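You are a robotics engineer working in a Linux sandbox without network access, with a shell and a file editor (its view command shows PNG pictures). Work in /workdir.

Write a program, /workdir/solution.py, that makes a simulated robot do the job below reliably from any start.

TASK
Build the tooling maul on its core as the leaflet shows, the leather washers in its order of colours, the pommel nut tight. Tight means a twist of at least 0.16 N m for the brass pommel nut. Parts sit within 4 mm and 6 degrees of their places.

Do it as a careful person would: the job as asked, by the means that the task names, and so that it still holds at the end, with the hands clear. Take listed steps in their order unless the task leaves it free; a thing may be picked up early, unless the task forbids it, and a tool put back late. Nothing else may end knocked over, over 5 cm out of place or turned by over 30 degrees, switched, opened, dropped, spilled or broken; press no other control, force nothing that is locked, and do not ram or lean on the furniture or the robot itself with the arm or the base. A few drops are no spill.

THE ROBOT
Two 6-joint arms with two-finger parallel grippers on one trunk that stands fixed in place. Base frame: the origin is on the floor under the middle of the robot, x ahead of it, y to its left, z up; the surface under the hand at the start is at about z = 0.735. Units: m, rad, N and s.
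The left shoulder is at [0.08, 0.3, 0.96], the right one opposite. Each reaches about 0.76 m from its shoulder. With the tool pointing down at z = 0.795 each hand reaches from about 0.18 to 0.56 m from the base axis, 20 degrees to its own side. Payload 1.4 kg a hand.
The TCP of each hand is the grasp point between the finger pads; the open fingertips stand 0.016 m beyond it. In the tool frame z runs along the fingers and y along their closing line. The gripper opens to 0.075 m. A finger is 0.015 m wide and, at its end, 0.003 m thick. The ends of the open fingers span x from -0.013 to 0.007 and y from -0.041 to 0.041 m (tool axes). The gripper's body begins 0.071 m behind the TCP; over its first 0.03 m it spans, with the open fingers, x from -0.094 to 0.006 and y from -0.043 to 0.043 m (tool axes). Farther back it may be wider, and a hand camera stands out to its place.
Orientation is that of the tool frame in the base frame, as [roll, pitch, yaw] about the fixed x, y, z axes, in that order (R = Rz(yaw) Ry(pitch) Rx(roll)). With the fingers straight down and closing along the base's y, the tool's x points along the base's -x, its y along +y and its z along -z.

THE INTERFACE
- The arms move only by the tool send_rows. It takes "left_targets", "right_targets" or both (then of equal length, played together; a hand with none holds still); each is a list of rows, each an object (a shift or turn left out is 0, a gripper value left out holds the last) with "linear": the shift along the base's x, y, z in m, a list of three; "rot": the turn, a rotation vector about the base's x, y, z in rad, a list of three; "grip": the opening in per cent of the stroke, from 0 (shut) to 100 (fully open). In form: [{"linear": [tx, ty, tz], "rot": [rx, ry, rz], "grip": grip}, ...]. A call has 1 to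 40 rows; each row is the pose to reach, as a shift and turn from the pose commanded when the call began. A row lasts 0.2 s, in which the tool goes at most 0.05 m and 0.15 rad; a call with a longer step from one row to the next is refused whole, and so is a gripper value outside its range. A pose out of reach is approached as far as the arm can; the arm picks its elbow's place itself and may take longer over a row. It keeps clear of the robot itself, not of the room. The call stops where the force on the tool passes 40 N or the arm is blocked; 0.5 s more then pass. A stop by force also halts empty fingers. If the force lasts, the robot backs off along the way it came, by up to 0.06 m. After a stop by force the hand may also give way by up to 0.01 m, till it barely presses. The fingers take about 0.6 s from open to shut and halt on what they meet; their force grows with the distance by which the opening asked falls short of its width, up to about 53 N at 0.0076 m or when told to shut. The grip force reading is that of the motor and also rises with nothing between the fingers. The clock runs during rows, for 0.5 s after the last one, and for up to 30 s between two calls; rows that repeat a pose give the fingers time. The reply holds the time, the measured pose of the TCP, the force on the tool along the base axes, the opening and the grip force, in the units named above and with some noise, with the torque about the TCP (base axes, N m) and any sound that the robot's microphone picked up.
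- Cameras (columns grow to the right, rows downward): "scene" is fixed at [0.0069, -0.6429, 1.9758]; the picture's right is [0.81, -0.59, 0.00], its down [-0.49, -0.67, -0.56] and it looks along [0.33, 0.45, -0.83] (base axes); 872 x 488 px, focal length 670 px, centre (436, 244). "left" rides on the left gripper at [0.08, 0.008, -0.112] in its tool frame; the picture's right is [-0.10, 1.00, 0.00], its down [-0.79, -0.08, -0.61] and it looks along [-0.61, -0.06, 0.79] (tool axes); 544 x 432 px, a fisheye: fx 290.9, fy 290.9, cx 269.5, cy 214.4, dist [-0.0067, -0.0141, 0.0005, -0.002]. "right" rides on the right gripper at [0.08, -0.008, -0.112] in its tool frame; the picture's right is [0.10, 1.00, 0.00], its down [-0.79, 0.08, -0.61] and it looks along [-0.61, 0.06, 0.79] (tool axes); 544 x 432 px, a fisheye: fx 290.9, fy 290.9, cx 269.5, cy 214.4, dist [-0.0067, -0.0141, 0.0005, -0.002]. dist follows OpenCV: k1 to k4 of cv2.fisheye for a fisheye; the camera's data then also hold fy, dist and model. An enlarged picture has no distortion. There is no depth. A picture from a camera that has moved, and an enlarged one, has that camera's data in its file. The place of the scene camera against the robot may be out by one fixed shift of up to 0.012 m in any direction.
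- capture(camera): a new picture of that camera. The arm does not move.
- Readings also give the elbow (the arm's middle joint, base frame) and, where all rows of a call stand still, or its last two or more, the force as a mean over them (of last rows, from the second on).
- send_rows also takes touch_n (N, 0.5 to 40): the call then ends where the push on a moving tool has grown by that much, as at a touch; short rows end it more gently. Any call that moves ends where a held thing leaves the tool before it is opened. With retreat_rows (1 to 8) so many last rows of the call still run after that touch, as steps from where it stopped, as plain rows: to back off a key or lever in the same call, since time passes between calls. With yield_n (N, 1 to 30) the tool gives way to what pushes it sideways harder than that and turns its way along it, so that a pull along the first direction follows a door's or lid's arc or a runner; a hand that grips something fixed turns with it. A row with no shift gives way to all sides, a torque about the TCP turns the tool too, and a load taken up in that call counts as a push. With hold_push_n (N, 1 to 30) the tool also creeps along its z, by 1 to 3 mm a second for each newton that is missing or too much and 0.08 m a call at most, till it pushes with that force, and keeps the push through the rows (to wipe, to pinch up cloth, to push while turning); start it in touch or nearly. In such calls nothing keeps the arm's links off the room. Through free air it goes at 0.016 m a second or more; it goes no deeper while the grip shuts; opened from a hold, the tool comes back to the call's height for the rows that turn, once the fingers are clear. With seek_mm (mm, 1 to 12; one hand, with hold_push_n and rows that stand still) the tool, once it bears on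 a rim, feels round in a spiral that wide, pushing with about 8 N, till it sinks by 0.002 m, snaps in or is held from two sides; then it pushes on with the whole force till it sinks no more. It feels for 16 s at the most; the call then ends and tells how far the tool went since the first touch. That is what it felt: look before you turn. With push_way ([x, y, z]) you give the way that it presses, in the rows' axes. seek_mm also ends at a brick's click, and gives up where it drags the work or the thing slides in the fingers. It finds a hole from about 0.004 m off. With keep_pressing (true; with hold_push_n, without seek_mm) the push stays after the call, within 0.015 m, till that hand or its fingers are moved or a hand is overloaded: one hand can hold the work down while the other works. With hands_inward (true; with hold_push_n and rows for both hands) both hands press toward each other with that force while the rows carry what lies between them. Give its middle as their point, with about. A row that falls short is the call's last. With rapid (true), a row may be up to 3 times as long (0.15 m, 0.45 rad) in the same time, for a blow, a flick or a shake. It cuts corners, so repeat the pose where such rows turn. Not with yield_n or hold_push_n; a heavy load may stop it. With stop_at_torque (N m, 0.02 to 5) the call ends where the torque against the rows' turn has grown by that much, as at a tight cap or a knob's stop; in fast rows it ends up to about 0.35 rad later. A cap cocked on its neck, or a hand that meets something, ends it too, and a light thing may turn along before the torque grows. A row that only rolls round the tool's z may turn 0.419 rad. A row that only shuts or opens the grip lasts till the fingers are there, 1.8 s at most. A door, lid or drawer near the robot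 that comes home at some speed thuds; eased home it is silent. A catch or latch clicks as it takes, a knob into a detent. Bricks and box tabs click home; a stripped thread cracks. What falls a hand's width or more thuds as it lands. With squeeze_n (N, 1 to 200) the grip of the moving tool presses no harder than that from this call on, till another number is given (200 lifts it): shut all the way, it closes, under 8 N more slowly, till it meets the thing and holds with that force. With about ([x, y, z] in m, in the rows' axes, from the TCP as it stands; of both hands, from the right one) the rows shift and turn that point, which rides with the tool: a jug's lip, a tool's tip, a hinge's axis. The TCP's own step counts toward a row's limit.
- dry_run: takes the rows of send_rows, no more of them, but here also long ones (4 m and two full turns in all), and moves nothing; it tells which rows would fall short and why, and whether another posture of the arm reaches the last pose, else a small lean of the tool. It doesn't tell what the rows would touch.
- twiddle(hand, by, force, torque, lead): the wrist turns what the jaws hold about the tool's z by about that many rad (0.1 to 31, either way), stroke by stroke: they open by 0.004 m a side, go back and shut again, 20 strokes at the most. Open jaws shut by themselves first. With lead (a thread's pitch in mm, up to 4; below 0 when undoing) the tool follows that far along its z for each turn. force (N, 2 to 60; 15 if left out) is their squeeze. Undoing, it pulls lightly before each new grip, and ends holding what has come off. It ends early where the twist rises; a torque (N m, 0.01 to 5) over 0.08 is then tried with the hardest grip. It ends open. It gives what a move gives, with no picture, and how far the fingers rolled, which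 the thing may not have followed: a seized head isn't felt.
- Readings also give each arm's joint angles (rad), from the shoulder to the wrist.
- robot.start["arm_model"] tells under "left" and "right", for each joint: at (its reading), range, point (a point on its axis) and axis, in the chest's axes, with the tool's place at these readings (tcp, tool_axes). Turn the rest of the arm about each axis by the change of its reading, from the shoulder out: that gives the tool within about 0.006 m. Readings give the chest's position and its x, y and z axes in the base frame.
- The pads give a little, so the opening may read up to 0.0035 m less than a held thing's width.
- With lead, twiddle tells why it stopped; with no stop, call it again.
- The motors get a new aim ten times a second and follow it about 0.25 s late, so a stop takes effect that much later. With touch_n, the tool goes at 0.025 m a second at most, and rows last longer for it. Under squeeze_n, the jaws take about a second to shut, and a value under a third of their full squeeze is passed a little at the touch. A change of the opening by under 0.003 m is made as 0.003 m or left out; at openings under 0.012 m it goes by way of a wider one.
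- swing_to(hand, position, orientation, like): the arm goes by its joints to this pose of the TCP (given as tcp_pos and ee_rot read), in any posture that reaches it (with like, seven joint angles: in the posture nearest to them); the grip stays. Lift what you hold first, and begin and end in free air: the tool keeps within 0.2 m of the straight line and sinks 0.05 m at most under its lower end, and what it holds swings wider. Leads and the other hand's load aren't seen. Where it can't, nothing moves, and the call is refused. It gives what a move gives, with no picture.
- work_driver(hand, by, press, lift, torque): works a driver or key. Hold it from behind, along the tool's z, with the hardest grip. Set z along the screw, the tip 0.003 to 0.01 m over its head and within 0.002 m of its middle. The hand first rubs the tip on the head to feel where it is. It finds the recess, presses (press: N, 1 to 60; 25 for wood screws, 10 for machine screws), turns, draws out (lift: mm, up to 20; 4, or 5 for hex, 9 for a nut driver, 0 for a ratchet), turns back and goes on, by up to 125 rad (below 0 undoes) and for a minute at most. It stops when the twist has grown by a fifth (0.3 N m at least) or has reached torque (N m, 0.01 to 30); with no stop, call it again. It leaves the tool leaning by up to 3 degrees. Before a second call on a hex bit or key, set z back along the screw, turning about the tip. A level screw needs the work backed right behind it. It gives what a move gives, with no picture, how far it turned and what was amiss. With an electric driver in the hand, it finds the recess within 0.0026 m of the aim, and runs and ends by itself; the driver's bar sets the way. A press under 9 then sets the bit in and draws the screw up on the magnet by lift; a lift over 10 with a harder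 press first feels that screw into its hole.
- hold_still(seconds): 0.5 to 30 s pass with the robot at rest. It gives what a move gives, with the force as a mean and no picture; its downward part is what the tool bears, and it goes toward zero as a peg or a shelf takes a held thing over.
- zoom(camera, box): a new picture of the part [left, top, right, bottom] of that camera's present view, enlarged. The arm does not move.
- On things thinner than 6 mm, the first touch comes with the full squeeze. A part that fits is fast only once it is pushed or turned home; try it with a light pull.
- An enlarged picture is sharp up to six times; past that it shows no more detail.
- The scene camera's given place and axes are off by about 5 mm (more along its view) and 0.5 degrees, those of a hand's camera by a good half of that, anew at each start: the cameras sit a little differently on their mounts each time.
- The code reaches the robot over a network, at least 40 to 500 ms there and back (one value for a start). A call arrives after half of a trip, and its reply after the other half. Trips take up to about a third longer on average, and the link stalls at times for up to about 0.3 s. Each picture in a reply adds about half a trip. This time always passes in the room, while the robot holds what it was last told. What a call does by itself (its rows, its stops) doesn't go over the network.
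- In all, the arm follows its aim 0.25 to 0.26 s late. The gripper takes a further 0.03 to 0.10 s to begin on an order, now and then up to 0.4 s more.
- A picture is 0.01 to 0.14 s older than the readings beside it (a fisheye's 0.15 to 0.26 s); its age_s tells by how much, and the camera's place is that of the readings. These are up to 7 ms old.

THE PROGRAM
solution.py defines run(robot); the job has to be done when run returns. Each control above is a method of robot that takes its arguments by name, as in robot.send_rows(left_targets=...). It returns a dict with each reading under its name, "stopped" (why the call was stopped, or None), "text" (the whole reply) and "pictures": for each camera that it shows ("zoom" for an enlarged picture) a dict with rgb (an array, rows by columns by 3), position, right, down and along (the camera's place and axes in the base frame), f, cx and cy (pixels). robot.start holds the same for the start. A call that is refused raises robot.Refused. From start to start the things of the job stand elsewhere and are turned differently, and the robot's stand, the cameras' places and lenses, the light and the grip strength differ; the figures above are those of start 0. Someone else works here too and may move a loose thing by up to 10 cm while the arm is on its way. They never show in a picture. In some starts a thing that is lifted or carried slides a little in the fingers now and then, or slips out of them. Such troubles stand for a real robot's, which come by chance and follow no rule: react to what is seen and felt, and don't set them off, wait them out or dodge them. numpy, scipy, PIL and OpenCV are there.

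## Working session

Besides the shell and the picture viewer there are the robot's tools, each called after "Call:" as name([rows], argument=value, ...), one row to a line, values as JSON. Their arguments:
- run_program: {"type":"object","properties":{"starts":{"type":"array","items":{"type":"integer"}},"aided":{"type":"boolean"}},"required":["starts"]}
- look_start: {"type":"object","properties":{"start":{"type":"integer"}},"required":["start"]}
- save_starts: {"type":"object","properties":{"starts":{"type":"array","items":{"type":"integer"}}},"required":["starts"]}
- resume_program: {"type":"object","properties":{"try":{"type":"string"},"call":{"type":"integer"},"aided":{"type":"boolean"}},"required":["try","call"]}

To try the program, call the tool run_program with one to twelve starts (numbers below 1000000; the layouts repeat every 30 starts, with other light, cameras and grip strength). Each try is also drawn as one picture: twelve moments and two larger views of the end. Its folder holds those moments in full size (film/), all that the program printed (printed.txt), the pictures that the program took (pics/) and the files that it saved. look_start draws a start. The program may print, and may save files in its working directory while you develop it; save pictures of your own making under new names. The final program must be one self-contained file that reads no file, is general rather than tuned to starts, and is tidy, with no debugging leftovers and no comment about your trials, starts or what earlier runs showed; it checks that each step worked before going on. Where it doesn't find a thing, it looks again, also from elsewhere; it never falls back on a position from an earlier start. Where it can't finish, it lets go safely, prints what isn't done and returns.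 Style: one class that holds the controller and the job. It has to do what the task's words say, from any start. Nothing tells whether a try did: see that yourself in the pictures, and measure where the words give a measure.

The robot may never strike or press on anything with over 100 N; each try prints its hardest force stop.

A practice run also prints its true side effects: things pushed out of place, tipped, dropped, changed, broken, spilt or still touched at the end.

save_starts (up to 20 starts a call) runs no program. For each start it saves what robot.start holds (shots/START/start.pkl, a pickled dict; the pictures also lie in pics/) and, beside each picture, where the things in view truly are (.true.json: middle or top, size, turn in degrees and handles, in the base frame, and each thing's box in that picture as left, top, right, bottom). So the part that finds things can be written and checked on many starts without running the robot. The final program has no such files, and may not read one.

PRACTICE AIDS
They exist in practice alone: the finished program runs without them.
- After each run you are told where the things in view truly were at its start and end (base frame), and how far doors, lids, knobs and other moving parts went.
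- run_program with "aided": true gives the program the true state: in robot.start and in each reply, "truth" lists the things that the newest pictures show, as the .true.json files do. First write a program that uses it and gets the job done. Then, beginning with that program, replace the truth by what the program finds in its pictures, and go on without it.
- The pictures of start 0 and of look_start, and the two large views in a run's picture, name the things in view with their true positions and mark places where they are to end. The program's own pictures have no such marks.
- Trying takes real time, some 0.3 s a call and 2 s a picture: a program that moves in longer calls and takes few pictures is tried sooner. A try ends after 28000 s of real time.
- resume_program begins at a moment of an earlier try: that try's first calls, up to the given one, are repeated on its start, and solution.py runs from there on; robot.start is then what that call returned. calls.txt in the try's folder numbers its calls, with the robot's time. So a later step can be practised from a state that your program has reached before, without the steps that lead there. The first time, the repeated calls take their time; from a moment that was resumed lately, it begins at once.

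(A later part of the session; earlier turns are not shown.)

```bash
cd /workdir; cat src/c_vision.py src/e_find.py
```

```text
def camera_frame(picture):
    return frame(turn(rotvec(np.c_[picture["right"], picture["down"], picture["along"]])), picture["position"])


def view_of(picture, pose):
    """A picture with its lens, taken from this pose."""
    return Rec(img=cv2.GaussianBlur(picture["rgb"].astype(np.float32), (0, 0), 0.7), pos=pose[:3, 3].copy(),
               R=pose[:3, :3], f=picture["f"], c=np.array([picture["cx"], picture["cy"]]),
               dist=picture["dist"] if picture.get("model") == "fisheye" else None, hands=[])


def project(view, X):
    q = (X - view.pos) @ view.R
    if view.dist is None:
        return view.c + view.f * q[..., :2] / np.maximum(q[..., 2:], 1e-3)
    r = length(q[..., :2])[..., None] + 1e-12
    t = np.minimum(np.arctan2(r, q[..., 2:]), 1.5)
    return view.c + view.f * t * np.polyval([*view.dist[::-1], 1], t * t) * q[..., :2] / r


def inside(view, uv, border=2):
    return ((uv > border) & (uv < np.array(view.img.shape[1::-1]) - border)).all(-1)


def sample(view, uv):
    grid = (uv.reshape(len(uv), -1, 2) - 0.5).astype(np.float32)
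    values = cv2.remap(view.img, grid, None, cv2.INTER_LINEAR, borderMode=cv2.BORDER_REPLICATE)
    return values.reshape(*uv.shape[:-1], 3)


def chroma(rgb):
    return -np.diff(np.log(rgb + 1.0), axis=-1)


def ring_colour(view, centre, axis, radius):
    return np.median(sample(view, project(view, circle(centre, axis, radius, 32))), axis=0)


def at_height(eye, point, z):
    """Where the line of sight through a point meets the level z."""
    return eye + (point - eye) * (z - eye[2]) / (point[2] - eye[2])


def outline(form, centre, axis, eye, n):
    """n points on a turned part's silhouette and visible rims, and the edges' directions there."""
    height = (eye - centre) @ axis
    out = eye - centre - height * axis
    rho = length(out) + 1e-9
    ex = out / rho
    ey = np.cross(axis, ex)
    prof = form.profile
    step = np.diff(prof, axis=0)
    facing = np.arccos(np.clip((prof[:-1, 0] + step[:, 0] * (height - prof[:-1, 1]) / step[:, 1]) / rho, -1, 1))
    facing = np.r_[np.pi * (height < prof[0, 1]), facing, np.pi * (height > prof[-1, 1])]
    keys = np.c_[np.repeat(prof, 2, axis=0), np.repeat(facing, 2)[1:-1]]
    pieces = [(a, b) for a, b in zip(keys, keys[1:]) if a[2] != b[2] or 0 < a[2] < np.pi]
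    pieces += [([*prof[i], 0], [*prof[i], facing[i:i + 2].min()]) for i in form.creases if facing[i:i + 2].min() > 0]
    if height - form.top > 0.1 * rho:
        for r, z in form.rings:
            chamfer = max(form.top - z, 0)
            hidden = np.arccos(min((height - form.top) / rho, 1))
            pieces += [([r + chamfer, z + chamfer, 0], [r + chamfer, z + chamfer, hidden]), ([r, z, hidden], [r, z, np.pi])]
    first, last = np.array(pieces).transpose(1, 0, 2)
    span = last - first
    ends = np.cumsum(length(span * np.c_[np.ones((len(span), 2)), first[:, 0]]))
    where = np.interp((np.arange(n // 2) + 0.5) / (n // 2) * ends[-1], np.r_[0, ends], np.arange(len(ends) + 1))
    i = where.astype(int)
    r, z, t = np.tile(first[i] + span[i] * (where - i)[:, None], (2, 1)).T[:, :, None]
    dr, dz, dt = np.tile(span[i], (2, 1)).T[:, :, None]
    side = np.repeat([1, -1], n // 2)[:, None]
    radial = np.cos(t) * ex + side * np.sin(t) * ey
    around = side * np.cos(t) * ey - np.sin(t) * ex
    return centre + z * axis + r * radial, unit(dz * axis + dr * radial + r * dt * around)


def in_sight(view, points, tangents):
    """Those points of an outline, with their directions, that no finger hides."""
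    seen = np.ones(len(points), bool)
    for tool, opening in view.hands:
        eye, ends = apply(inverse(tool), view.pos), apply(inverse(tool), points)
        for y in (-opening / 2 + 0.0004, opening / 2 - 0.0004):
            share = (y - eye[1]) / (ends[:, 1] - eye[1] + 1e-12)
            for x, _, z in (ends.T, (eye + share[:, None] * (ends - eye)).T):
                seen &= ~((0 < share) & (share < 1) & (x < 0.008) & (z < 0.018) & (x > 1.2 * z - 0.026))
    return (points[seen], tangents[seen]) if seen.sum() > 8 else (points, tangents)


def finger_outline(opening):
    """Points on the outer edges of both fingers in the tool frame, and the edges' directions there."""
    pieces = list(zip(FINGER_EDGE, FINGER_EDGE[1:], (8, 2, 20, 12)))
    points = np.vstack([np.linspace(a, b, n + 2)[1:-1] for a, b, n in pieces]) + [0, opening / 2, 0]
    tangents = np.vstack([np.tile(unit(b - a), (n, 1)) for a, b, n in pieces])
    return np.vstack([points, points * [1, -1, 1]]), np.vstack([tangents, tangents * [1, -1, 1]])


def edge_field(rgb):
    """Per pixel, the cosine and sine of twice the direction across an edge, fading where there is none."""
    tone = cv2.GaussianBlur(np.sqrt(rgb + 8), (0, 0), 0.7)
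    gx, gy = (cv2.Sobel(tone, -1, *d, scale=0.25) for d in ((1, 0), (0, 1)))
    field = np.dstack([(gx * gx - gy * gy).sum(2), 2 * (gx * gy).sum(2)])
    return field / ((gx * gx + gy * gy).sum(2, keepdims=True) + 1.0)


def ring_peaks(view, z, radii, count, cell=0.0015):
    """The places on the level z, round the camera, where circles of these radii show best."""
    steps = np.arange(-0.36, 0.36, cell)
    plane = np.dstack([*np.meshgrid(steps + view.pos[0] + 0.15, steps + view.pos[1]), np.full((len(steps),) * 2, z)])
    uv = project(view, plane)
    field = edge_field(sample(view, uv)) * inside(view, uv)[..., None]
    n = int(max(radii) * 1.3 / cell) + 2
    ky, kx = np.mgrid[-n:n + 1, -n:n + 1] * cell
    ring = sum(np.exp(-0.5 * ((np.hypot(kx, ky) - r) / (0.0008 + 0.05 * r)) ** 2) for r in radii)
    twice = 2 * np.arctan2(ky, kx)
    answer = sum(cv2.filter2D(field[..., i], -1, ring * wave(twice)) for i, wave in enumerate((np.cos, np.sin)))
    i, j = np.nonzero((answer == cv2.dilate(answer, np.ones((n, n)))) & (answer > 0.15 * ring.sum()))
    best = np.argsort(-answer[i, j])[:count]
    return plane[i[best], j[best]]


def slide(view, outlines, doubt, cell=0.0008):
    """How well each outline lies on edges when slid across the picture by up to doubt, and its best shift."""
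    metres = (outlines[0][0].mean(0) - view.pos) @ view.R[:, 2] / view.f
    scale, reach = metres / cell, int(doubt / cell)
    field = edge_field(cv2.resize(view.img, None, fx=scale, fy=scale, interpolation=cv2.INTER_AREA))
    field = np.pad(cv2.GaussianBlur(field, (0, 0), 0.7), ((2 * reach + 1,) * 2,) * 2 + ((0, 0),))
    windows = np.lib.stride_tricks.sliding_window_view(field, (2 * reach + 1,) * 2, axis=(0, 1))
    answers = []
    for points, tangents in outlines:
        uv = project(view, points)
        along = project(view, points + 1e-5 * tangents) - uv
        twice = 2 * np.arctan2(along[:, 0], -along[:, 1])
        col, row = np.clip((uv * scale).astype(int) + reach + 1, 0, np.array(windows.shape[1::-1]) - 1).T
        answers.append(np.einsum("nkij,kn->ij", windows[row, col], [np.cos(twice), np.sin(twice)]))
    answers = np.reshape(answers, (len(outlines), -1))
    row, col = np.divmod(answers.argmax(1), 2 * reach + 1)
    return answers.max(1), np.c_[col - reach, row - reach] @ view.R[:, :2].T * cell


def find_edges(view, points, tangents, moves, doubt):
    """Across each point, the three strongest edges within doubt: their offsets (in doubts) and strengths,
    and how far each of the moves takes the point that way."""
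    uv = project(view, points)
    normal = unit(project(view, points + 1e-5 * tangents) - uv + 1e-12)[:, ::-1] * [1, -1]
    reach = max(int(doubt * view.f / length(points.mean(0) - view.pos)), 3)
    k = np.arange(-reach - 2.0, reach + 3)
    along = np.c_[[-1, 0, 1]] * (normal[:, ::-1] * [-1, 1])[:, None, None]
    tone = np.sqrt(sample(view, uv[:, None, None] + k[:, None, None] * normal[:, None, None] + along).mean(2) + 8)
    slope = length(tone[:, 2:] - tone[:, :-2])
    mid = slope[:, 1:-1]
    peaks = np.where((mid >= slope[:, 2:]) & (mid > slope[:, :-2]), mid, 0)
    row, i = np.arange(len(uv))[:, None], np.argsort(-peaks, axis=1)[:, :3]
    a, b, c = slope[row, i], slope[row, i + 1], slope[row, i + 2]
    offset = k[i + 2] + np.clip(0.5 * (a - c) / np.minimum(a - 2 * b + c, -1e-6), -0.5, 0.5)
    J = np.array([((project(view, points + 1e-6 * m) - uv) * normal).sum(1) * 1e6 for m in moves]).T
    return offset / reach, np.minimum(peaks[row, i], 1) * inside(view, uv)[:, None], J / reach


def snap(edges, slack):
    """The mix of moves that best lays the points on their edges, and the share of points that fit."""
    offset, strength, J = map(np.vstack, zip(*edges))
    x, row = np.zeros(len(slack)), np.arange(len(J))
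    for _ in range(6):
        weight = strength / (1 + (4 * (offset - (J @ x)[:, None])) ** 2) ** 2
        best = weight.argmax(1)
        weight = weight[row, best]
        A = J.T @ (weight[:, None] * J) + np.diag((0.5 / np.array(slack)) ** 2)
        x = np.linalg.solve(A, J.T @ (weight * offset[row, best]))
    return x, weight.mean()


def narrowing(doubt):
    return np.geomspace(doubt, 0.0004, 7)


def fit_part(view, form, centre, axis, doubt):
    """Refines the pose of a turned part, known to about doubt, by its edges."""
    for reach in narrowing(doubt):
        across = seat(centre, axis, 0.0)[:3, :2].T
        points, tangents = in_sight(view, *outline(form, centre, axis, view.pos, 140))
        moves = [*np.eye(3), *(np.cross(w, points - centre) for w in across)]
        x, score = snap([find_edges(view, points, tangents, moves, reach)], [0.01] * 3 + [0.15] * 2)
        centre, axis = centre + x[:3], turn(x[3:] @ across) @ axis
    return Rec(centre=centre, axis=axis, score=score)


def find_part(view, form, guesses, doubt):
    """The pose of a turned part, from guesses (centre, axis) of which one is right to about doubt.

    The first guess is the likeliest, and is always tried."""
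    scores, shifts = slide(view, [in_sight(view, *outline(form, *guess, view.pos, 64)) for guess in guesses], doubt)
    tried = dict.fromkeys([0, *np.argsort(-scores)[:2]])
    fits = [fit_part(view, form, guesses[i][0] + shifts[i], guesses[i][1], reach) for i in tried for reach in (0.001, 0.003)]
    best = max(fits, key=lambda fit: fit.score)
    if 0.28 < best.score < 0.62:
        sight = unit(best.centre - view.pos)
        fits += [fit_part(view, form, best.centre + farther * sight, unit(best.axis + lean * sight), 0.0012)
                 for farther in (-0.004, 0.004) for lean in (-0.04, 0.04)]
    best = max(fits, key=lambda fit: fit.score)
    return max(best, fit_part(view, form, best.centre, best.axis, 0.002), key=lambda fit: fit.score)


def shows_hole(view, form, fit):
    radius, height = form.rings[-1]
    points = circle(fit.centre + height * fit.axis, fit.axis, radius, 32)
    offset, strength, _ = find_edges(view, points, unit(np.cross(fit.axis, points - fit.centre)), [UP], 0.0008)
    return (strength * (np.abs(offset) < 0.6)).max(1).mean() > 0.4

    # ---- pictures

    def placed(self, arm, picture, q):
        """The view of a hand's picture from where the camera truly was."""
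        tool = correction(arm, q, arm.offsets) @ camera_frame(picture) @ inverse(arm.mount)
        view = view_of(picture, tool @ shifted(arm.mount, arm.camera_shift))
        view.tool = tool
        return view

    def zoom(self, arm, point, radius):
        """An enlarged view of the ball round a point, or None if the hand's camera does not face it."""
        seen = apply(inverse(self.pose(arm) @ shifted(arm.mount, arm.camera_shift)), point)
        middle, half = project(arm.lens, seen), arm.lens.f * radius / length(seen)
        if not inside(arm.lens, middle, 0.5 * half):
            return None
        size = arm.lens.img.shape[1::-1]
        box = np.clip([middle - half, middle + half], 0, size).astype(int).ravel().tolist()
        reply = self.note(self.robot.zoom(camera=arm.name, box=box))
        view = self.placed(arm, reply["pictures"]["zoom"], arm.q)
        view.hands = [(self.pose(hand), hand.opening) for hand in self.arms]
        return view

    def find_cameras(self):
        """Measures where each hand's camera sits, from its view of the fingers at two openings."""
        shots = {arm.name: [] for arm in self.arms}
        for opening in (0.06, 0.015):
            for arm in self.arms:
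                self.send(arm, [], opening, rest=4)
                view = self.zoom(arm, self.pose(arm)[:3, 3], 0.05)
                view.pos, view.R = arm.mount[:3, 3], arm.mount[:3, :3]
                shots[arm.name].append((view, *finger_outline(arm.opening)))
        for arm in self.arms:
            view, *edge = shots[arm.name][-1]
            shift = slide(view, [edge], 0.012)[1][0]
            for reach in narrowing(0.005):
                edges = [find_edges(view, points + shift, tangents, np.eye(3), reach)
                         for view, points, tangents in shots[arm.name]]
                step, score = snap(edges, [0.01] * 3)
                shift = shift + step
            arm.camera_shift = -shift
            self.log("camera", arm.name, -shift * 1e3, score)

    def recognise(self, view, kind, guesses, doubt):
        """The part of this kind that the view shows near one of the guesses (centre, axis), or None."""
        form = SHAPES[kind]
        fit = find_part(view, form, guesses, doubt)
        level = form.profile[form.profile[:, 0] >= 0.012, 1].max()
        colour = chroma(ring_colour(view, fit.centre + level * fit.axis, fit.axis, 0.012))
        name = min(LEATHERS, key=lambda leather: length(colour - COLOURS[leather])) if kind == "washer" else kind
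        faces = angle(fit.axis, view.pos - fit.centre - form.top * fit.axis) < 1.25
        holed = kind in ("nut", "stand") or not faces or shows_hole(view, form, fit)
        self.debug_fit(view, kind, name, fit, colour, holed)
        if fit.score < 0.42 or not holed or length(colour - COLOURS[name]) > 0.35:
            return None
        return Rec(kind=kind, name=name, form=form, centre=fit.centre, axis=fit.axis, score=fit.score)

    def identify(self, arm, spot, kinds, doubt=0.012):
        """The first of these kinds of part that lies at about this spot, or None."""
        view = self.zoom(arm, spot, max(SHAPES[kind].reach for kind in kinds) + doubt)
        for kind in kinds if view else ():
            centre = at_height(view.pos, spot, self.mat_z + SHAPES[kind].foot)
            guesses = [(centre, axis) for axis in leanings(0.53 * (kind != "stand")) if angle(axis, view.pos - centre) < 1.3]
            part = guesses and self.recognise(view, kind, guesses, doubt)
            if part and length(part.centre - centre) < 0.04:
                return part
        return None

    def scan(self, arm, wanted=lambda spot: True):
        """Takes a wide picture and looks closely at each wanted spot that may be a part. Gives the picture and the parts."""
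        picture = self.note(self.robot.capture(camera=arm.name))["pictures"][arm.name]
        view, found = self.placed(arm, picture, arm.q), []
        for kinds, height, radii, count in CLUES:
            for spot in ring_peaks(view, self.mat_z + height, radii, count):
                spot[2] = self.mat_z + SHAPES[kinds[0]].foot if height > 0.02 else spot[2]
                if wanted(spot) and all(length(spot - part.centre) > 0.025 for part in found):
                    found += filter(None, [self.identify(arm, spot, kinds)])
        return picture, found

    def look_for_more(self, arm, near, within):
        """Adds the parts round a place that are not yet known."""
        def unknown(spot):
            known = [part.centre for part in [*self.parts, self.stand]]
            return length((spot - near)[:2]) < within and length((spot - known)[:, :2]).min() > 0.02

        for part in self.scan(arm, unknown)[1]:
            if part.kind != "stand" and unknown(part.centre) and abs(part.centre[2] - part.form.foot - self.mat_z) < 0.014:
                self.log("NEW", part.name, part.centre)
                self.parts.append(part)

    # ---- survey

    def sighted(self, offsets):
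        """The centres and axes of all sightings, given both arms' joint offsets."""
        frames = np.array([s.read for s in self.sightings])
        for arm, own in zip(self.arms, offsets):
            mine = [i for i, s in enumerate(self.sightings) if s.arm is arm]
            if mine:
                frames[mine] = correction(arm, np.array([self.sightings[i].q for i in mine]), own) @ frames[mine]
        return frames[:, :3, 3], frames[:, :3, 2]

    def calibrate(self):
        """Finds the joint offsets with which the sighted parts lie flat on the mat, each in one place."""
        feet = np.array([SHAPES[s.kind].foot for s in self.sightings])
        kinds = np.array([s.kind for s in self.sightings])
        x = np.r_[self.arms[0].offsets, self.arms[1].offsets, self.mat_z - MAT_Z]
        doubt = np.r_[[0.005, 0.008, 0.008, 0.05, 0.02, 0.08, 0.003, 0.003, 0.003] * 2, 0.001]

        def misfit(x, same):
            centres, axes = self.sighted(x[:18].reshape(2, 9))
            apart = centres - same @ centres / same.sum(1, keepdims=True)
            return np.r_[apart[:, :2].ravel() / 0.002, (centres[:, 2] - feet - MAT_Z - x[18]) / 0.002,
                         axes[:, :2].ravel() / 0.02, x / doubt / 2]

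        for near, loss in ((1e-6, "soft_l1"), (0.025, "cauchy"), (0.02, "cauchy")):
            centres = self.sighted(x[:18].reshape(2, 9))[0]
            same = (length(centres[:, None] - centres) < near) & (kinds[:, None] == kinds)
            x = least_squares(misfit, x, loss=loss, x_scale=doubt, args=(same,), max_nfev=15).x
        self.arms[0].offsets, self.arms[1].offsets, self.mat_z = x[:9], x[9:18], MAT_Z + x[18]

    def list_parts(self):
        """Merges the sightings into the stand and the loose parts."""
        centres, axes = self.sighted([arm.offsets for arm in self.arms])
        groups = []
        for i in np.argsort([-s.score for s in self.sightings]):
            if abs(centres[i, 2] - SHAPES[self.sightings[i].kind].foot - self.mat_z + 0.002) < 0.008:
                near = [group for group in groups if length(centres[group[0]] - centres[i]) < 0.02]
                near[0].append(i) if near else groups.append([i])
        self.parts = []
        for group in groups:
            best = self.sightings[group[0]]
            alike = [i for i in group if self.sightings[i].kind == best.kind]
            part = Rec(kind=best.kind, name=best.name, form=SHAPES[best.kind], score=best.score,
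                       centre=np.median(centres[alike], axis=0), axis=unit(np.median(axes[alike], axis=0)))
            if part.kind == "stand":
                self.stand = part
            else:
                self.parts.append(part)

    def find_mat(self):
        """The mat's rectangle, from where the wide pictures show the colour that lies round the stand."""
        cell, steps = 0.003, np.arange(-170, 171)
        plane = np.dstack([*np.meshgrid(steps * cell, steps * cell), 0 * np.add.outer(steps, steps)])
        near = length(plane) < 0.12
        plane += [*self.stand.centre[:2], self.mat_z]
        votes = np.zeros(plane.shape[:2])
        for arm, q, picture in self.wide_views:
            view = self.placed(arm, picture, q)
            uv = project(view, plane)
            rgb = sample(view, uv)
            lit = inside(view, uv) & (rgb.mean(2) > 80) & (length(plane - view.pos) < 2.2 * (view.pos[2] - self.mat_z))
            if (lit & near).sum() > 0.4 * near.sum():
                alike = lit & (length(chroma(rgb) - np.median(chroma(rgb)[lit & near], axis=0)) < 0.06)
                labels = cv2.connectedComponents(cv2.morphologyEx(np.uint8(alike), cv2.MORPH_OPEN, np.ones((3, 3))))[1]
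                votes += np.isin(labels, labels[near]) & (labels > 0)
        points = plane[votes > 0][:, :2]
        if len(points) < 5000:
            return
        yaw = np.radians(cv2.minAreaRect(np.float32(points))[2] + 45) % (np.pi / 2) - np.pi / 4
        facing = seat(np.zeros(3), UP, yaw)
        low, high = np.percentile(points @ facing[:2, :2], [0.3, 99.7], axis=0)
        self.mat = Rec(frame=facing @ frame(p=[*(low + high) / 2, self.mat_z]), half=(high - low) / 2 + 0.002)

    def visit(self, arm, x, y, z, yaw, tilt):
        """Takes the arm to a lookout. Tells whether there was a free way."""
        path = self.route(arm, seat([x, arm.side * y, z], UP, arm.side * yaw) @ frame(pointing(tilt)))
        if path is not None:
            self.move(arm, path[1:], rest=2)
        return path is not None

    def survey(self):
        """Looks over the mat from all lookouts, for the joint offsets and the places of all things."""
        for place in LOOKOUTS:
            for arm in self.arms:
                if self.visit(arm, *place):
                    picture, found = self.scan(arm)
                    self.wide_views.append((arm, arm.q, picture))
                    undo = inverse(correction(arm, arm.q, arm.offsets))
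                    self.sightings += [Rec(kind=part.kind, name=part.name, score=part.score, arm=arm, q=arm.q,
                                           read=undo @ seat(part.centre, part.axis, 0.0)) for part in found]
            if self.sightings:
                self.calibrate()
                self.list_parts()
            if self.stand:
                self.find_mat()
            self.debug_survey()
        if not self.mat:
            raise Trouble("did not find the stand on its mat")

    def search(self, name):
        """Looks over the mat until a part of this name is found."""
        for place in LOOKOUTS:
            for arm in self.arms:
                if any(part.name == name for part in self.parts):
                    return
                if self.visit(arm, *place):
                    self.look_for_more(arm, self.stand.centre, 0.6)
        if not any(part.name == name for part in self.parts):
            raise Trouble(f"did not find the {name}")
```

```bash
cd /workdir; cat src/f_pick.py src/g_core.py src/h_main.py
```

```text
    # ---- picking up

    def core(self, height):
        """The point of the core's axis at this height over its tip."""
        return np.r_[self.stand.centre[:2], self.mat_z + CORE_TOP + height]

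    def over_core(self, arm, form, holds):
        """The tool's poses that hold a part clear over the core's tip, with the arm facing it."""
        return seat(self.core(form.reach + 0.012), UP, bearing(arm, self.core(0))) @ holds

    def usable(self, arm, form, holds):
        """For each hold, whether the arm can put a part so held on the core."""
        return posture(arm, shifted(self.over_core(arm, form, holds), UP * 0.01))[1]

    def clearance(self, arm, poses, opening, but=None):
        """The least room on the way down to each of these poses."""
        room = self.room(arm, poses, opening, but)
        for height in (0.02, HOVER):
            fine = room > 0
            if fine.any():
                room[fine] = np.minimum(room[fine], self.room(arm, above(poses[fine], height), opening, but))
        return room

    def plan_grasp(self, part):
        """The best arm, yaw and tilt for taking a part, preferring those with which it can go straight on the core.

        After a setback another yaw is preferred."""
        grip, plans = GRIPS[part.kind], []
        tilts, turns = np.radians(np.arange(0, 71, 5)), np.radians(np.arange(-90, 91, 10))
        holds = planned_hold(part.form, grip, tilts)
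        for arm in self.arms:
            usable = self.usable(arm, part.form, holds)
            yaws = bearing(arm, part.centre) + turns
            grasps = (seat(part.centre, part.axis, yaws)[:, None] @ holds).reshape(-1, 4, 4)
            room = self.clearance(arm, grasps, grip.opening, but=part)
            for i in np.flatnonzero(room > 0):
                y, t = divmod(i, len(tilts))
                cost = (abs(tilts[t] - grip.tilt) * 2 + (turns[y] - 0.6 * np.sin(2 * (self.setbacks // 2))) ** 2
                        + 0.003 / (room[i] + 0.001) + 10 * (not usable[t]) + length((part.centre - arm.points[0])[:2]))
                plans.append(Rec(cost=cost, part=part, arm=arm, yaw=yaws[y], hold=holds[t], room=room[i], tilt=tilts[t]))
        return min(plans, key=lambda plan: plan.cost, default=None)

    def look_again(self, arm, part, doubt, pivots=(0,)):
        """Corrects a part's pose by a close look. Tells whether it was there.

        It may have swung round the fingers' closing line by one of the pivots."""
        view = self.zoom(arm, part.centre, part.form.reach + doubt)
        seen = view and find_part(view, part.form, swung(part, self.pose(arm), pivots), doubt)
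        self.debug_again(view, part, seen)
        if not seen or seen.score < 0.3:
            return False
        part.centre, part.axis = seen.centre, seen.axis
        return True

    def carried(self, arm):
        """Sets the held part's pose from that of the tool."""
        part = arm.load
        where = self.pose(arm) @ inverse(part.hold)
        part.centre, part.axis = where[:3, 3], where[:3, 2]
        return part

    def holds(self, arm, part):
        return -0.006 < arm.opening - 2 * part.form.radius < 0.003

    def check_hold(self, arm):
        """Measures how the part sits in the fingers."""
        part = self.carried(arm)
        if not self.holds(arm, part):
            raise Trouble(f"the {part.name} slipped out of the fingers")
        if self.look_again(arm, part, 0.008, pivots=PIVOTS):
            part.hold = hold_of(part, self.pose(arm))

    def forget(self, part):
        self.parts = [other for other in self.parts if other is not part]

    def pick(self, plan):
        arm, part = plan.arm, plan.part
        grip = GRIPS[part.kind]
        self.log("PICK", part.name, part.centre, arm.name, np.degrees([plan.yaw - bearing(arm, part.centre), plan.tilt]), plan.room, plan.cost)

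        def grasp():
            return seat(part.centre, part.axis, plan.yaw) @ plan.hold

        self.park(self.other(arm))
        self.grip(arm, grip.opening)
        self.travel(arm, backed(above(grasp(), HOVER), grip.back))
        view = self.zoom(arm, part.centre, part.form.reach + 0.012)
        seen = view and self.recognise(view, part.kind, [(part.centre, part.axis)], 0.012)
        if not seen or seen.name != part.name:
            self.forget(part)
            raise Trouble(f"the {part.name} is no longer where it was")
        part.centre, part.axis = seen.centre, seen.axis
        self.look_for_more(arm, part.centre, 0.08)
        if self.clearance(arm, grasp()[None], arm.opening, but=part)[0] < -0.003:
            raise Trouble(f"there is no room to take the {part.name} as planned")
        if grip.back:
            self.move(arm, [above(grasp(), HOVER)])
        self.settle(arm, above(grasp(), 0.012), 0.001)
        if not self.look_again(arm, part, 0.005):
            raise Trouble(f"lost sight of the {part.name}")
        self.move(arm, [grasp()], step=0.003)
        self.look_again(arm, part, 0.004)
        part.hold = hold_of(part, self.pose(arm))
        self.log("hold error", (difference(part.hold, plan.hold)[0] * 1e3), np.degrees(difference(part.hold, plan.hold)[1]))
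        self.grip(arm, 0, squeeze_n=grip.squeeze)
        if not self.holds(arm, part):
            raise Trouble(f"the fingers missed the {part.name}")
        self.forget(part)
        arm.load = part
        self.settle(arm, above(self.pose(arm), 0.04), 0.003)
        self.check_hold(arm)
        self.log("hold error", (difference(part.hold, plan.hold)[0] * 1e3), np.degrees(difference(part.hold, plan.hold)[1]))

    def let_go(self, arm):
        """Opens the fingers a little, where the tool is."""
        part, arm.load, arm.lead = self.carried(arm), None, np.zeros((2, 3))
        self.send(arm, [self.pose(arm)], GRIPS[part.kind].opening, rest=3)
        return part

    def put_down(self, arm):
        """Lays the held part flat on the nearest roomy place of the mat."""
        part = self.carried(arm)
        grid = np.mgrid[-0.08:0.081:0.02, -0.28:0.281:0.02, 0:1].reshape(3, -1).T
        spots = apply(self.mat.frame, grid) + UP * part.form.foot
        posts = self.posts(None)
        free = (length(spots[:, None, :2] - posts[:, :2]) - posts[:, 2]).min(1) - part.form.radius
        out = length((spots - arm.points[0])[:, :2])
        cost = length(spots - part.centre) * 0.1 - np.minimum(free, 0.04) + np.maximum(np.abs(out - 0.45) - 0.1, 0)
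        spots = spots[np.argsort(cost)[:40]]
        poses = seat(spots, UP, bearing(arm, spots)) @ part.hold
        arm.load = None
        fine = self.clearance(arm, shifted(poses, UP * 0.004), GRIPS[part.kind].opening) > 0
        arm.load = part
        if not fine.any():
            raise Trouble(f"found no place to put the {part.name} down")
        goal = poses[fine.argmax()]
        self.log("PUT DOWN", spots[fine.argmax()])
        self.travel(arm, above(goal, HOVER))
        self.settle(arm, above(goal, 0.012), 0.002)
        self.send(arm, [above(goal, 0.004)], step=0.003)
        self.parts.append(self.let_go(arm))
        self.move(arm, [above(self.pose(arm), HOVER)], step=0.015)

    def fetch(self, name):
        """Takes a part of this name, held so that it can go on the core. Gives the arm that has it."""
        for _ in range(4):
            self.search(name)
            plans = [plan for part in self.parts if part.name == name and (plan := self.plan_grasp(part))]
            if not plans:
                raise Trouble(f"cannot get at the {name}")
            plan = min(plans, key=lambda plan: plan.cost)
            self.pick(plan)
            if self.usable(plan.arm, plan.part.form, plan.part.hold[None])[0]:
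                return plan.arm
            self.put_down(plan.arm)
        raise Trouble(f"got no good hold on the {name}")

    # ---- putting on the core

    def watch_core(self, arm, z):
        """Puts a hand where its camera has a side view of the core at this height."""
        out = self.core(0) - arm.points[0]
        self.travel(arm, self.station(arm, bearing(arm, self.core(0)), length(out[:2]) - 0.17, z + 0.01, 0.85))
        if arm.opening < 0.045:
            self.grip(arm, 0.06)

    def core_in(self, arm, view, side):
        """How far to the side of its known place the core shows in a view of this arm's camera."""
        heights = np.linspace(-0.038, -0.004, 32)
        bare = self.core(0)[2] + heights > self.stack_top()
        radii = np.where(bare, np.interp(heights, *CORE_RADII), SHAPES["washer"].radius)[:, None]
        axis = self.core(arm.core_shift[2]) + heights[:, None] * UP
        points, tangents = np.vstack([axis - radii * side, axis + radii * side]), np.tile(UP, (64, 1))
        shift = slide(view, [(points, tangents)], 0.008, 0.0004)[1][0] @ side
        for reach in (0.001, 0.0006):
            step, score = snap([find_edges(view, points + shift * side, tangents, [side], reach)], [0.01])
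            shift += step[0]
        self.debug_core(view, points + shift * side, shift, score)
        return shift

    def sight_over_core(self, arm):
        """Measures with the cameras of both hands how the held part sits, and how far its foot is beside the core."""
        part = self.carried(arm)
        low, high = self.core(-0.03), part.centre + part.form.top * UP
        radius = max(length(high - low) / 2, part.form.radius) + 0.008
        sides, answers = [], []
        for hand, doubt in ((arm, 0.006), (self.other(arm), 0.01)):
            view = self.zoom(hand, (low + high) / 2, radius)
            fit = view and find_part(view, part.form, swung(part, self.pose(arm), PIVOTS), doubt)
            if not fit or fit.score < 0.3:
                self.debug_views(view, part, fit)
                return None
            side = unit(np.cross(UP, self.core(0) - view.pos))
            foot = fit.centre - part.form.foot * fit.axis - self.core(0)
            sides.append(side[:2])
            answers.append([foot @ side - self.core_in(hand, view, side), fit.axis @ side])
            self.debug_views(view, part, fit)
            if hand is arm:
                part.centre = fit.centre
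        miss, lean = np.c_[np.linalg.solve(sides, answers).T, [0, 0]]
        self.log("lean", np.degrees(lean[:2]), np.degrees(part.axis[:2]))
        part.axis = unit(UP + lean)
        part.hold = hold_of(part, self.pose(arm))
        return miss

    def seen_core(self, arm, height):
        """Where the core's axis is at this height over its tip, as this arm makes it out."""
        return self.core(height) + arm.core_shift

    def on_core(self, arm, height):
        """The tool's pose that has the held part upright on the core, its foot at this height over the tip."""
        return seat(self.seen_core(arm, height + arm.load.form.foot), UP, bearing(arm, self.core(0))) @ arm.load.hold

    def line_up(self, arm):
        """Brings the held part upright over the core's tip."""
        part = arm.load
        for _ in range(7):
            self.settle(arm, self.on_core(arm, 0.006), 0.0008)
            miss = self.sight_over_core(arm)
            if miss is None:
                self.check_hold(arm)
                continue
            arm.core_shift[:2] = (part.centre - part.form.foot * part.axis - miss - self.core(0))[:2]
            self.log("line up", miss * 1e3, arm.core_shift * 1e3, arm.lead[0] * 1e3)
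            if length(miss) < 0.0013 and angle(part.axis, UP) < 0.035:
                return
        raise Trouble(f"could not line the {part.name} up with the core")

    def depth_on_core(self, arm):
        """How far the held part has gone over the core's tip, if it is still upright."""
        part = Rec(**vars(self.carried(arm)))
        upright = self.look_again(arm, part, 0.006, PIVOTS) and angle(part.axis, UP) < 0.2
        depth = self.seen_core(arm, part.form.foot)[2] - part.centre[2]
        self.log("depth", depth * 1e3, upright)
        return depth if upright else 0

    def enter(self, arm):
        """Takes the held part to the core and lowers it over the tip."""
        part = arm.load
        self.travel(arm, self.over_core(arm, part.form, part.hold))
        self.check_hold(arm)
        for _ in range(3):
            self.watch_core(self.other(arm), self.core(0)[2])
            self.line_up(arm)
            self.move(arm, [backed(self.on_core(arm, -0.003), 0.0005), self.on_core(arm, -0.01) if part.kind != "nut"
                            else pressing(self.on_core(arm, -NUT_MOUTH), 0.008)], step=0.002)
            if part.kind == "nut" and self.depth_on_core(arm) > 0.001:
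                self.start_nut(arm)
            if self.depth_on_core(arm) > 0.0045:
                return
            self.move(arm, [shifted(self.pose(arm), UP * 0.025)], step=0.005)
            self.travel(arm, self.over_core(arm, part.form, part.hold))
            self.check_hold(arm)
        raise Trouble(f"the {part.name} did not go on the core")

    def home(self, part):
        """The middle of a part that lies on top of the stack."""
        return np.r_[self.stand.centre[:2], self.stack_top() + part.form.foot]

    def on_stack(self, arm, part):
        """Whether the hand's camera sees this part lying on top of the stack."""
        seen = Rec(**{**vars(part), "centre": self.home(part) + arm.core_shift, "axis": UP})
        if not self.look_again(arm, seen, 0.005) or angle(seen.axis, UP) > 0.1:
            return False
        higher = (seen.centre - self.home(part))[2]
        if abs(higher - arm.core_shift[2]) > (0.004 if arm.core_shift[2] else 0.006):
            return False
        arm.core_shift[2] = higher
        return True

    def add_to_stack(self, part):
        part.centre, part.axis = self.home(part), UP
        self.built.append(part)

    def thread(self, arm):
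        """Takes the part that is on the tip down as far as the hand can go, and lets it slide home."""
        part = arm.load
        balls = apply(part.hold, HAND_BALLS[:, :3]) + UP * part.form.foot
        over = length(balls[:, :2]) < HAND_BALLS[:, 3] + 0.009
        lowest = (0.008 + HAND_BALLS[over, 3] - balls[over, 2]).max(initial=self.stack_top() - self.core(0)[2] + 0.003)
        self.log("lowest", lowest)
        if lowest < -0.012:
            self.send(arm, [self.on_core(arm, lowest)], step=0.01, touch_n=15)
        self.let_go(arm)
        self.move(arm, [shifted(backed(self.pose(arm), 0.07), UP * 0.02)], step=0.02)
        if not self.on_stack(arm, part):
            self.log("NOT SEEN ON STACK")
        self.add_to_stack(part)

    # ---- the nut

    def start_nut(self, arm):
        """Turns the nut that is on the tip back and then forward, pressing lightly, so that its thread takes."""
        self.park(self.other(arm))
        centre, hold = self.seen_core(arm, arm.load.form.foot - NUT_MOUTH), pressing(arm.load.hold, 0.003)
        first, last = sweep(arm, centre, hold)
        arm.lead = np.zeros((2, 3))
        self.move(arm, arc(hold, [centre, centre], [heading(self.pose(arm)), first]), step=0.04)
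        self.send(arm, arc(hold, [centre, centre], [first, last]), step=0.04, stop_at_torque=TWIST)

    def leave_nut(self, arm):
        self.built.append(self.let_go(arm))
        self.move(arm, [above(self.pose(arm), 0.04)], step=0.015)

    def find_nut(self, arm):
        """Where the nut stands on the core, as this arm makes it out."""
        nut = Rec(**vars(self.built[-1]))
        if not self.look_again(arm, nut, 0.006) or angle(nut.axis, UP) > 0.1:
            raise Trouble("the nut does not stand on the core")
        self.built[-1].centre = nut.centre
        return nut.centre

    def screw_down(self):
        """Turns the nut stroke by stroke, till it is down on the washers and has twice stopped the hand by its twist."""
        nut, opening = self.built[-1], TURNING_GRIP.opening
        holds = planned_hold(nut.form, TURNING_GRIP, np.radians([50, 55, 60, 65]))
        arm, hold = max(((arm, hold) for arm in self.arms for hold in holds),
                        key=lambda way: np.subtract(*sweep(way[0], nut.centre, way[1])))
        first, last = sweep(arm, nut.centre, hold)
        self.log("SCREW", arm.name, np.degrees([first, last]), np.degrees(angle(hold[:3, 2], -UP)))
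        self.park(self.other(arm))
        self.grip(arm, opening)
        self.travel(arm, seat(nut.centre + UP * 0.03, UP, last) @ hold)
        self.move(arm, [seat(self.find_nut(arm), UP, last) @ hold], step=0.01)
        end, drift = self.find_nut(arm), None
        advance = PITCH * (first - last) / (2 * np.pi)
        heights, stops = [], 0
        for _ in range(int(0.02 / advance)):
            self.move(arm, arc(hold, [nut.centre] * 2, [heading(self.pose(arm)), first]), step=0.04)
            centre = self.find_nut(arm)
            drift = end - centre if drift is None else drift
            heights.append(centre[2])
            down = centre[2] - nut.form.foot - self.stack_top() + nut.form.foot + nut.form.top - arm.core_shift[2] < 0.005
            self.move(arm, [seat(centre, UP, first) @ hold])
            self.grip(arm, 0, squeeze_n=TURNING_GRIP.squeeze)
            stopped = self.send(arm, arc(hold, [centre, centre + drift - advance * UP], [first, last]), step=0.04, stop_at_torque=TWIST)
            self.log("STROKE", len(heights), (centre - self.core(0)) * 1e3, down, stopped, first - heading(self.pose(arm)), self.last[arm.name + "_wrist_torque"])
            self.send(arm, [self.pose(arm)], opening, rest=3)
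            stops = stops + 1 if stopped and "torque" in stopped else 0
            if down and stops >= 2:
                self.move(arm, [above(self.pose(arm), 0.04)], step=0.015)
                return
        raise Trouble("the nut did not come tight")
    # ---- the job

    def recover(self):
        """Frees both hands after a setback."""
        for arm in self.arms:
            if arm.load and not self.holds(arm, arm.load):
                arm.load = None
            if arm.load:
                self.put_down(arm)
                continue
            arm.lead = np.zeros((2, 3))
            self.send(arm, [self.pose(arm)], max(arm.opening + 0.01, 0.045), rest=3)
            low = self.mat_z + 0.09 - self.pose(arm)[2, 3]
            if low > 0:
                self.send(arm, [above(self.pose(arm), low)], step=0.015)

    def advance(self):
        """Does the next step of the leaflet."""
        if len(self.built) == len(LEAFLET):
            self.screw_down()
            self.tight = True
            return
        arm = self.fetch(LEAFLET[len(self.built)])
        self.enter(arm)
        if arm.load.kind == "nut":
            self.leave_nut(arm)
        else:
            self.thread(arm)

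    def build(self):
        while not self.tight:
            try:
                self.advance()
                self.setbacks = 0
                self.debug_built()
            except Trouble as trouble:
                self.log("TROUBLE", trouble)
                self.setbacks += 1
                if self.setbacks > 5:
                    raise
                self.recover()
        for arm in self.arms:
            self.park(arm)
```

```bash
cd /workdir; cat dev/tail_common.py dev/t_all.py dev/lib.py build.sh; ls runs/029_start30 | head -50
```

```text
# ======== DEV ========
import pickle, time, traceback, builtins
np.set_printoptions(precision=4,suppress=True,linewidth=220)
_LOG=open('log.txt','w'); RECS=[]
def LOG(*a):
    builtins.print(*[round(float(x),4) if isinstance(x,(float,np.floating)) else x for x in a],file=_LOG,flush=True)
def draw(v,items,size=272):
    im=np.clip(v.img,0,255).astype(np.uint8)[:,:,::-1].copy(); k=size/max(im.shape[:2])
    im=cv2.resize(im,None,fx=k,fy=k,interpolation=cv2.INTER_AREA)
    for P,col in items:
        for u in project(v,np.reshape(P,(-1,3))): cv2.circle(im,tuple(int(a) for a in np.clip(u*k-.5,-1e4,1e4)*16),10,col,-1,cv2.LINE_AA,4)
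    return im
def label(im,*lines):
    for i,t in enumerate(lines):
        cv2.putText(im,t,(2,12+13*i),0,.42,(0,0,0),3); cv2.putText(im,t,(2,12+13*i),0,.42,(255,255,255),1)
    return im
def grid(ims,cols,path):
    if not ims: return
    H=max(i.shape[0] for i in ims);W=max(i.shape[1] for i in ims)
    ims=[np.pad(i,((0,H-i.shape[0]),(0,W-i.shape[1]),(0,0))) for i in ims]
    ims+=[ims[0]*0]*(-len(ims)%cols)
    cv2.imwrite(path,np.vstack([np.hstack(ims[i:i+cols]) for i in range(0,len(ims),cols)]))
class Dev(MaulBuilder):
    VERB=True
    def log(s,*a): LOG(*a)
    def pic(s,im):
        if not hasattr(s,'ims'): s.ims=[]
        s.ims.append(im); return len(s.ims)-1
    def flush(s,name,cols=12):
        ims=getattr(s,'ims',[]); n=cols*max(1,1300//getattr(s,'SZ',160))
        for k in range(0,len(ims),n): grid(ims[k:k+n],cols,f'{name}{k//n}.jpg')
        s.ims=[]
    def debug_fit(s,view,kind,name,f,colour,holed):
        ok=f.score>.42 and holed and length(colour-COLOURS[name])<.35; n=-1
        if f.score>.33: n=s.pic(label(draw(view,[(outline(SHAPES[kind],f.centre,f.axis,view.pos,40)[0],(0,255,0) if ok else (0,0,255))],getattr(s,'SZ',160)),f'{len(getattr(s,"ims",[]))} {name} {f.score:.2f} {"H"*int(holed)}'))
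        if n>=0: LOG('fit',n,name,'OK' if ok else '--',f.centre.round(4),f'{f.score:.2f} z{(f.centre[2]-SHAPES[kind].foot-s.mat_z)*1e3:.1f} t{np.degrees(angle(f.axis,UP)):.1f}',colour.round(2),holed)
    def debug_again(s,view,part,f):
        if not view: return LOG('again: no view')
        n=s.pic(label(draw(view,[(in_sight(view,*outline(part.form,f.centre,f.axis,view.pos,60))[0],(0,255,0))],getattr(s,'SZ',160))[::-1,::-1].copy(),f'{len(getattr(s,"ims",[]))} {part.name} {f.score:.2f}'))
        LOG('again',n,part.name,f.centre.round(4),'d',((f.centre-part.centre)*1e3).round(1),np.degrees(angle(f.axis,part.axis)).round(1),'tilt',np.degrees(angle(f.axis,UP)).round(1),round(f.score,2))
    def debug_survey(s):
        LOG('calib',*[np.r_[np.degrees(a.offsets[:6]),a.offsets[6:]*1e3].round(1) for a in s.arms],s.mat_z,len(s.parts),s.stand and s.stand.centre,s.mat and (s.mat.frame[:2,3],s.mat.half),'cpu',round(time.process_time(),1))
    def note(s,r):
        s.last=r
        if r is not s.robot.start: s.calls=getattr(s,'calls',0)+1
        return super().note(r)
    def debug_core(s,view,P,shift,score):
        view.dbg=P; LOG('core',round(shift*1e3,2),round(score,2))
    def debug_views(s,v,part,f):
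        if not v: return LOG('views: no view')
        n=s.pic(label(draw(v,[(in_sight(v,*outline(part.form,f.centre,f.axis,v.pos,60))[0],(0,255,0))]+([(v.dbg[::2],(255,0,255))] if hasattr(v,'dbg') else []),getattr(s,'SZ',160))[::-1,::-1].copy(),f'{len(getattr(s,"ims",[]))} {part.name} {f.score:.2f}'))
        LOG('views',n,part.name,((f.centre-part.centre)*1e3).round(1),np.degrees(angle(f.axis,part.axis)).round(1),round(f.score,2))
    def debug_stack(s,v,part,f,home):
        if not v: return LOG('stack: no view')
        n=s.pic(label(draw(v,[(outline(part.form,f.centre,f.axis,v.pos,60)[0],(255,255,0))] if f else [],getattr(s,'SZ',160))[::-1,::-1].copy(),f'{len(getattr(s,"ims",[]))} stack {part.name}'))
        LOG('stack',n,part.name,f and ((f.centre-home)*1e3).round(1),f and round(f.score,2))
    def debug_built(s):
        LOG('BUILT',len(s.built),'call',s.calls,'cpu',round(time.process_time()))
        s.save(f'state{len(s.built)}{"t"*s.tight}.pkl')
    def debug_send(s,arm,stopped):
        if 1:
            RECS.append(dict(call=s.calls,arm=arm.name,q=arm.q,cmd=arm.command,read=arm.read,F=arm.force,M=s.last[arm.name+'_wrist_torque'],load=arm.load and arm.load.kind,stopped=stopped))
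            d=difference(arm.read,arm.command)
            if s.VERB or stopped: LOG('  send',s.calls,arm.name[0],s.pose(arm)[:3,3].round(4),'err',(d[0]*1e3).round(1),np.degrees(d[1]).round(1),'F',arm.force,'M',s.last[arm.name+'_wrist_torque'],'w',arm.opening,'t',s.last['time_s'],stopped or '')
        if 'sound' in s.last or 'heard' in s.last['text'] or 'microphone' in s.last['text']: LOG('SOUND',s.last['text'][-300:])
    def save(s,name='state.pkl'):
        d={k:v for k,v in s.__dict__.items() if k not in('robot','ims','last','wide_views')}; d['arms']=s.arms
        pickle.dump(d,open(name,'wb'))
    @classmethod
    def load(c,robot,path):
        s=c.__new__(c); s.__dict__.update(pickle.load(open(path,'rb'))); s.robot=robot; s.note(robot.start); s.setbacks=0; s.tight=False
        for a in s.arms: a.lead=getattr(a,'lead',np.zeros((2,3))); a.core_shift=getattr(a,'core_shift',np.zeros(3))
        for p in s.parts+s.built+[a.load for a in s.arms if a.load]: p.form=SHAPES[p.kind]
        return s
def guarded(b,f):
    try: f()
    except Exception: LOG(traceback.format_exc()); print('FAILED',len(b.built),traceback.format_exc().strip().split('\n')[-1][-150:])
    b.flush('ids',1920//getattr(b,'SZ',160)); b.save('end.pkl'); pickle.dump(RECS,open('recs.pkl','wb'))
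def run(robot):
    b=Dev(robot)
    def job():
        b.find_cameras(); b.survey(); b.flush('survey'); b.save('state0.pkl'); LOG('SAVED at call',b.calls); b.SZ=192
        for p in b.parts: LOG('part',p.name,p.centre,round(np.degrees(angle(p.axis,UP))),p.score)
        b.build()
        LOG('DONE',b.calls)
    guarded(b,job)
import sys,time,pickle,json,glob,os
exec(''.join(open(f).read() for f in sorted(glob.glob('/workdir/src/*.py'))))
exec(open('/workdir/dev/tail_common.py').read().replace("open('log.txt','w')","sys.stdout"))
def truth(s):
    T={}
    for f in glob.glob(f'/workdir/shots/{s%30}/pics/*.true.json'):
        for t in json.load(open(f))['things']: T[tuple(t['centre'])]=t
    return list(T.values())
def state(run):
    b=MaulBuilder.__new__(MaulBuilder); b.__dict__.update(pickle.load(open(run+'/state.pkl','rb'))); return b
def scatter(x,y,title='',W=300,H=240,cols=None):
    im=np.full((H,W,3),255,np.uint8); x=np.asarray(x,float); y=np.asarray(y,float)
    lo=np.array([min(x.min(),0),min(y.min(),0)]); hi=np.array([max(x.max(),0),max(y.max(),0)]); sp=hi-lo+1e-9
    f=lambda a,b:(int(10+(a-lo[0])/sp[0]*(W-20)),int(H-10-(b-lo[1])/sp[1]*(H-50)))
    cv2.line(im,f(0,lo[1]),f(0,hi[1]),(200,200,200)); cv2.line(im,f(lo[0],0),f(hi[0],0),(200,200,200))
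    for i,(a,b) in enumerate(zip(x,y)): cv2.circle(im,f(a,b),2,cols[i] if cols is not None else (200,0,0),-1)
    cv2.putText(im,title,(2,12),0,.42,(0,0,0)); cv2.putText(im,f'x {lo[0]:.3g}..{hi[0]:.3g} y {lo[1]:.3g}..{hi[1]:.3g}',(2,28),0,.42,(0,0,0))
    return im
#!/bin/bash
cd /workdir; cat src/*.py > solution.py
if [ -n "$1" ]; then cat dev/tail_common.py dev/$1.py >> solution.py; fi
python3 -m py_compile solution.py
calls.txt
end.pkl
film
film.png
ids0.jpg
ids1.jpg
ids2.jpg
ids3.jpg
ids4.jpg
ids5.jpg
log.txt
pics
printed.txt
recs.pkl
solution.py
state0.pkl
state1.pkl
state10.pkl
state11.pkl
state12.pkl
state13.pkl
state14.pkl
state15.pkl
state2.pkl
state3.pkl
state4.pkl
state5.pkl
state6.pkl
state7.pkl
state8.pkl
state9.pkl
survey0.jpg
survey1.jpg
```

```bash
cd /workdir/runs; for s in 30 31 33 34 36 37; do echo == $s; grep -E "^(TROUBLE|BUILT|NOT SEEN|NEW|PUT DOWN|SOUND)" 029_start$s/log.txt | cut -c1-110 | awk '{ if ($1=="BUILT") printf "[B%s@%s] ", $2,$4; else print }' ; echo; done
```

```text
== 30
[B1@280] TROUBLE lost sight of the guard
TROUBLE the guard is no longer where it was
NEW guard [ 0.454  -0.3374  0.7482]
TROUBLE could not line the guard up with the core
PUT DOWN [ 0.5571 -0.1815  0.7498]
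[B2@408] [B3@458] [B4@491] [B5@517] [B6@562] [B7@599] [B8@644] [B9@684] TROUBLE could not line the tan up with the core
PUT DOWN [0.4571 0.0585 0.7478]
[B10@812] TROUBLE could not line the tan up with the core
PUT DOWN [0.4571 0.0585 0.7478]
[B11@935] [B12@972] [B13@999] [B14@1035] [B15@1065] TROUBLE found no free way for the left arm
TROUBLE found no free way for the left arm
TROUBLE found no free way for the left arm
TROUBLE found no free way for the left arm
TROUBLE found no free way for the left arm
TROUBLE found no free way for the left arm

== 31
[B1@275] [B2@312] PUT DOWN [ 0.4865 -0.1125  0.7477]
TROUBLE could not line the black up with the core
PUT DOWN [0.4865 0.1075 0.7477]
TROUBLE could not line the black up with the core
PUT DOWN [0.4865 0.1075 0.7477]
[B3@484] PUT DOWN [ 0.4865 -0.1125  0.7477]
[B4@549] [B5@579] TROUBLE could not line the tan up with the core
PUT DOWN [0.5665 0.1275 0.7477]
TROUBLE could not line the tan up with the core
PUT DOWN [ 0.5665 -0.1125  0.7477]
[B6@771] [B7@835] [B8@882] TROUBLE could not line the black up with the core
PUT DOWN [0.4665 0.0875 0.7477]
TROUBLE could not line the black up with the core
PUT DOWN [0.4665 0.0875 0.7477]
TROUBLE could not line the black up with the core
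PUT DOWN [0.4665 0.0875 0.7477]
TROUBLE could not line the black up with the core
PUT DOWN [0.4665 0.0875 0.7477]
[B9@1189] [B10@1215] TROUBLE could not line the tan up with the core
PUT DOWN [0.4665 0.0875 0.7477]
TROUBLE could not line the tan up with the core
PUT DOWN [0.4665 0.0875 0.7477]
[B11@1373] [B12@1415] TROUBLE could not line the burgundy up with the core
PUT DOWN [ 0.4665 -0.0725  0.7477]
TROUBLE could not line the burgundy up with the core
PUT DOWN [ 0.4665 -0.0725  0.7477]
TROUBLE could not line the burgundy up with the core
PUT DOWN [ 0.4665 -0.0725  0.7477]
TROUBLE could not line the burgundy up with the core

== 33
[B1@276] TROUBLE found no free way for the left arm
TROUBLE found no free way for the left arm
TROUBLE found no free way for the left arm
TROUBLE found no free way for the left arm
TROUBLE found no free way for the left arm
TROUBLE found no free way for the left arm

== 34
[B1@271] TROUBLE the guard did not go on the core
PUT DOWN [ 0.5352 -0.1138  0.7497]
[B2@381] [B3@411] TROUBLE could not line the burgundy up with the core
PUT DOWN [ 0.5553 -0.094   0.7477]
TROUBLE could not line the burgundy up with the core
PUT DOWN [ 0.4155 -0.073   0.7477]
TROUBLE could not line the burgundy up with the core
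PUT DOWN [ 0.4155 -0.073   0.7477]
[B4@667] TROUBLE lost sight of the tan
TROUBLE the tan is no longer where it was
NEW tan [0.4231 0.2523 0.7488]
TROUBLE could not line the tan up with the core
PUT DOWN [0.4166 0.087  0.7477]
TROUBLE could not line the tan up with the core
PUT DOWN [0.4166 0.087  0.7477]
[B5@821] [B6@850] [B7@884] TROUBLE could not line the burgundy up with the core
PUT DOWN [ 0.4155 -0.073   0.7477]
TROUBLE could not line the burgundy up with the core
PUT DOWN [ 0.4155 -0.073   0.7477]
[B8@1062] TROUBLE could not line the black up with the core
PUT DOWN [ 0.5553 -0.094   0.7477]
TROUBLE could not line the black up with the core
PUT DOWN [ 0.4155 -0.073   0.7477]
[B9@1225] TROUBLE could not line the tan up with the core
PUT DOWN [ 0.4353 -0.0931  0.7477]
[B10@1330] TROUBLE could not line the tan up with the core
PUT DOWN [ 0.4155 -0.073   0.7477]
[B11@1429] [B12@1455] TROUBLE could not line the burgundy up with the core
PUT DOWN [0.4166 0.087  0.7477]

== 36
[B1@273] [B2@304] TROUBLE could not line the black up with the core
PUT DOWN [ 0.5571 -0.1616  0.7478]
TROUBLE could not line the black up with the core
PUT DOWN [ 0.4771 -0.2016  0.7478]
TROUBLE could not line the black up with the core
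PUT DOWN [0.4171 0.0384 0.7478]

== 37
[B1@270] TROUBLE found no free way for the right arm
TROUBLE found no free way for the right arm
TROUBLE the guard is no longer where it was
NEW guard [ 0.575  -0.0977  0.7496]
TROUBLE the guard is no longer where it was
NEW guard [ 0.5755 -0.0986  0.7498]
[B2@439] TROUBLE the black did not go on the core
PUT DOWN [ 0.5781 -0.1222  0.7477]
TROUBLE the black did not go on the core
PUT DOWN [ 0.4181 -0.1222  0.7477]
TROUBLE the black did not go on the core
PUT DOWN [ 0.4181 -0.1222  0.7477]
[B3@743] TROUBLE something is in the way of the right hand
TROUBLE something is in the way of the right hand
TROUBLE something is in the way of the right hand
TROUBLE something is in the way of the right hand
[B4@822] TROUBLE something is in the way of the right hand
TROUBLE something is in the way of the right hand
TROUBLE something is in the way of the right hand
TROUBLE something is in the way of the right hand
[B5@890] TROUBLE something is in the way of the right hand
TROUBLE something is in the way of the right hand
TROUBLE something is in the way of the right hand
TROUBLE something is in the way of the right hand
TROUBLE something is in the way of the right hand
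TROUBLE something is in the way of the right hand
```

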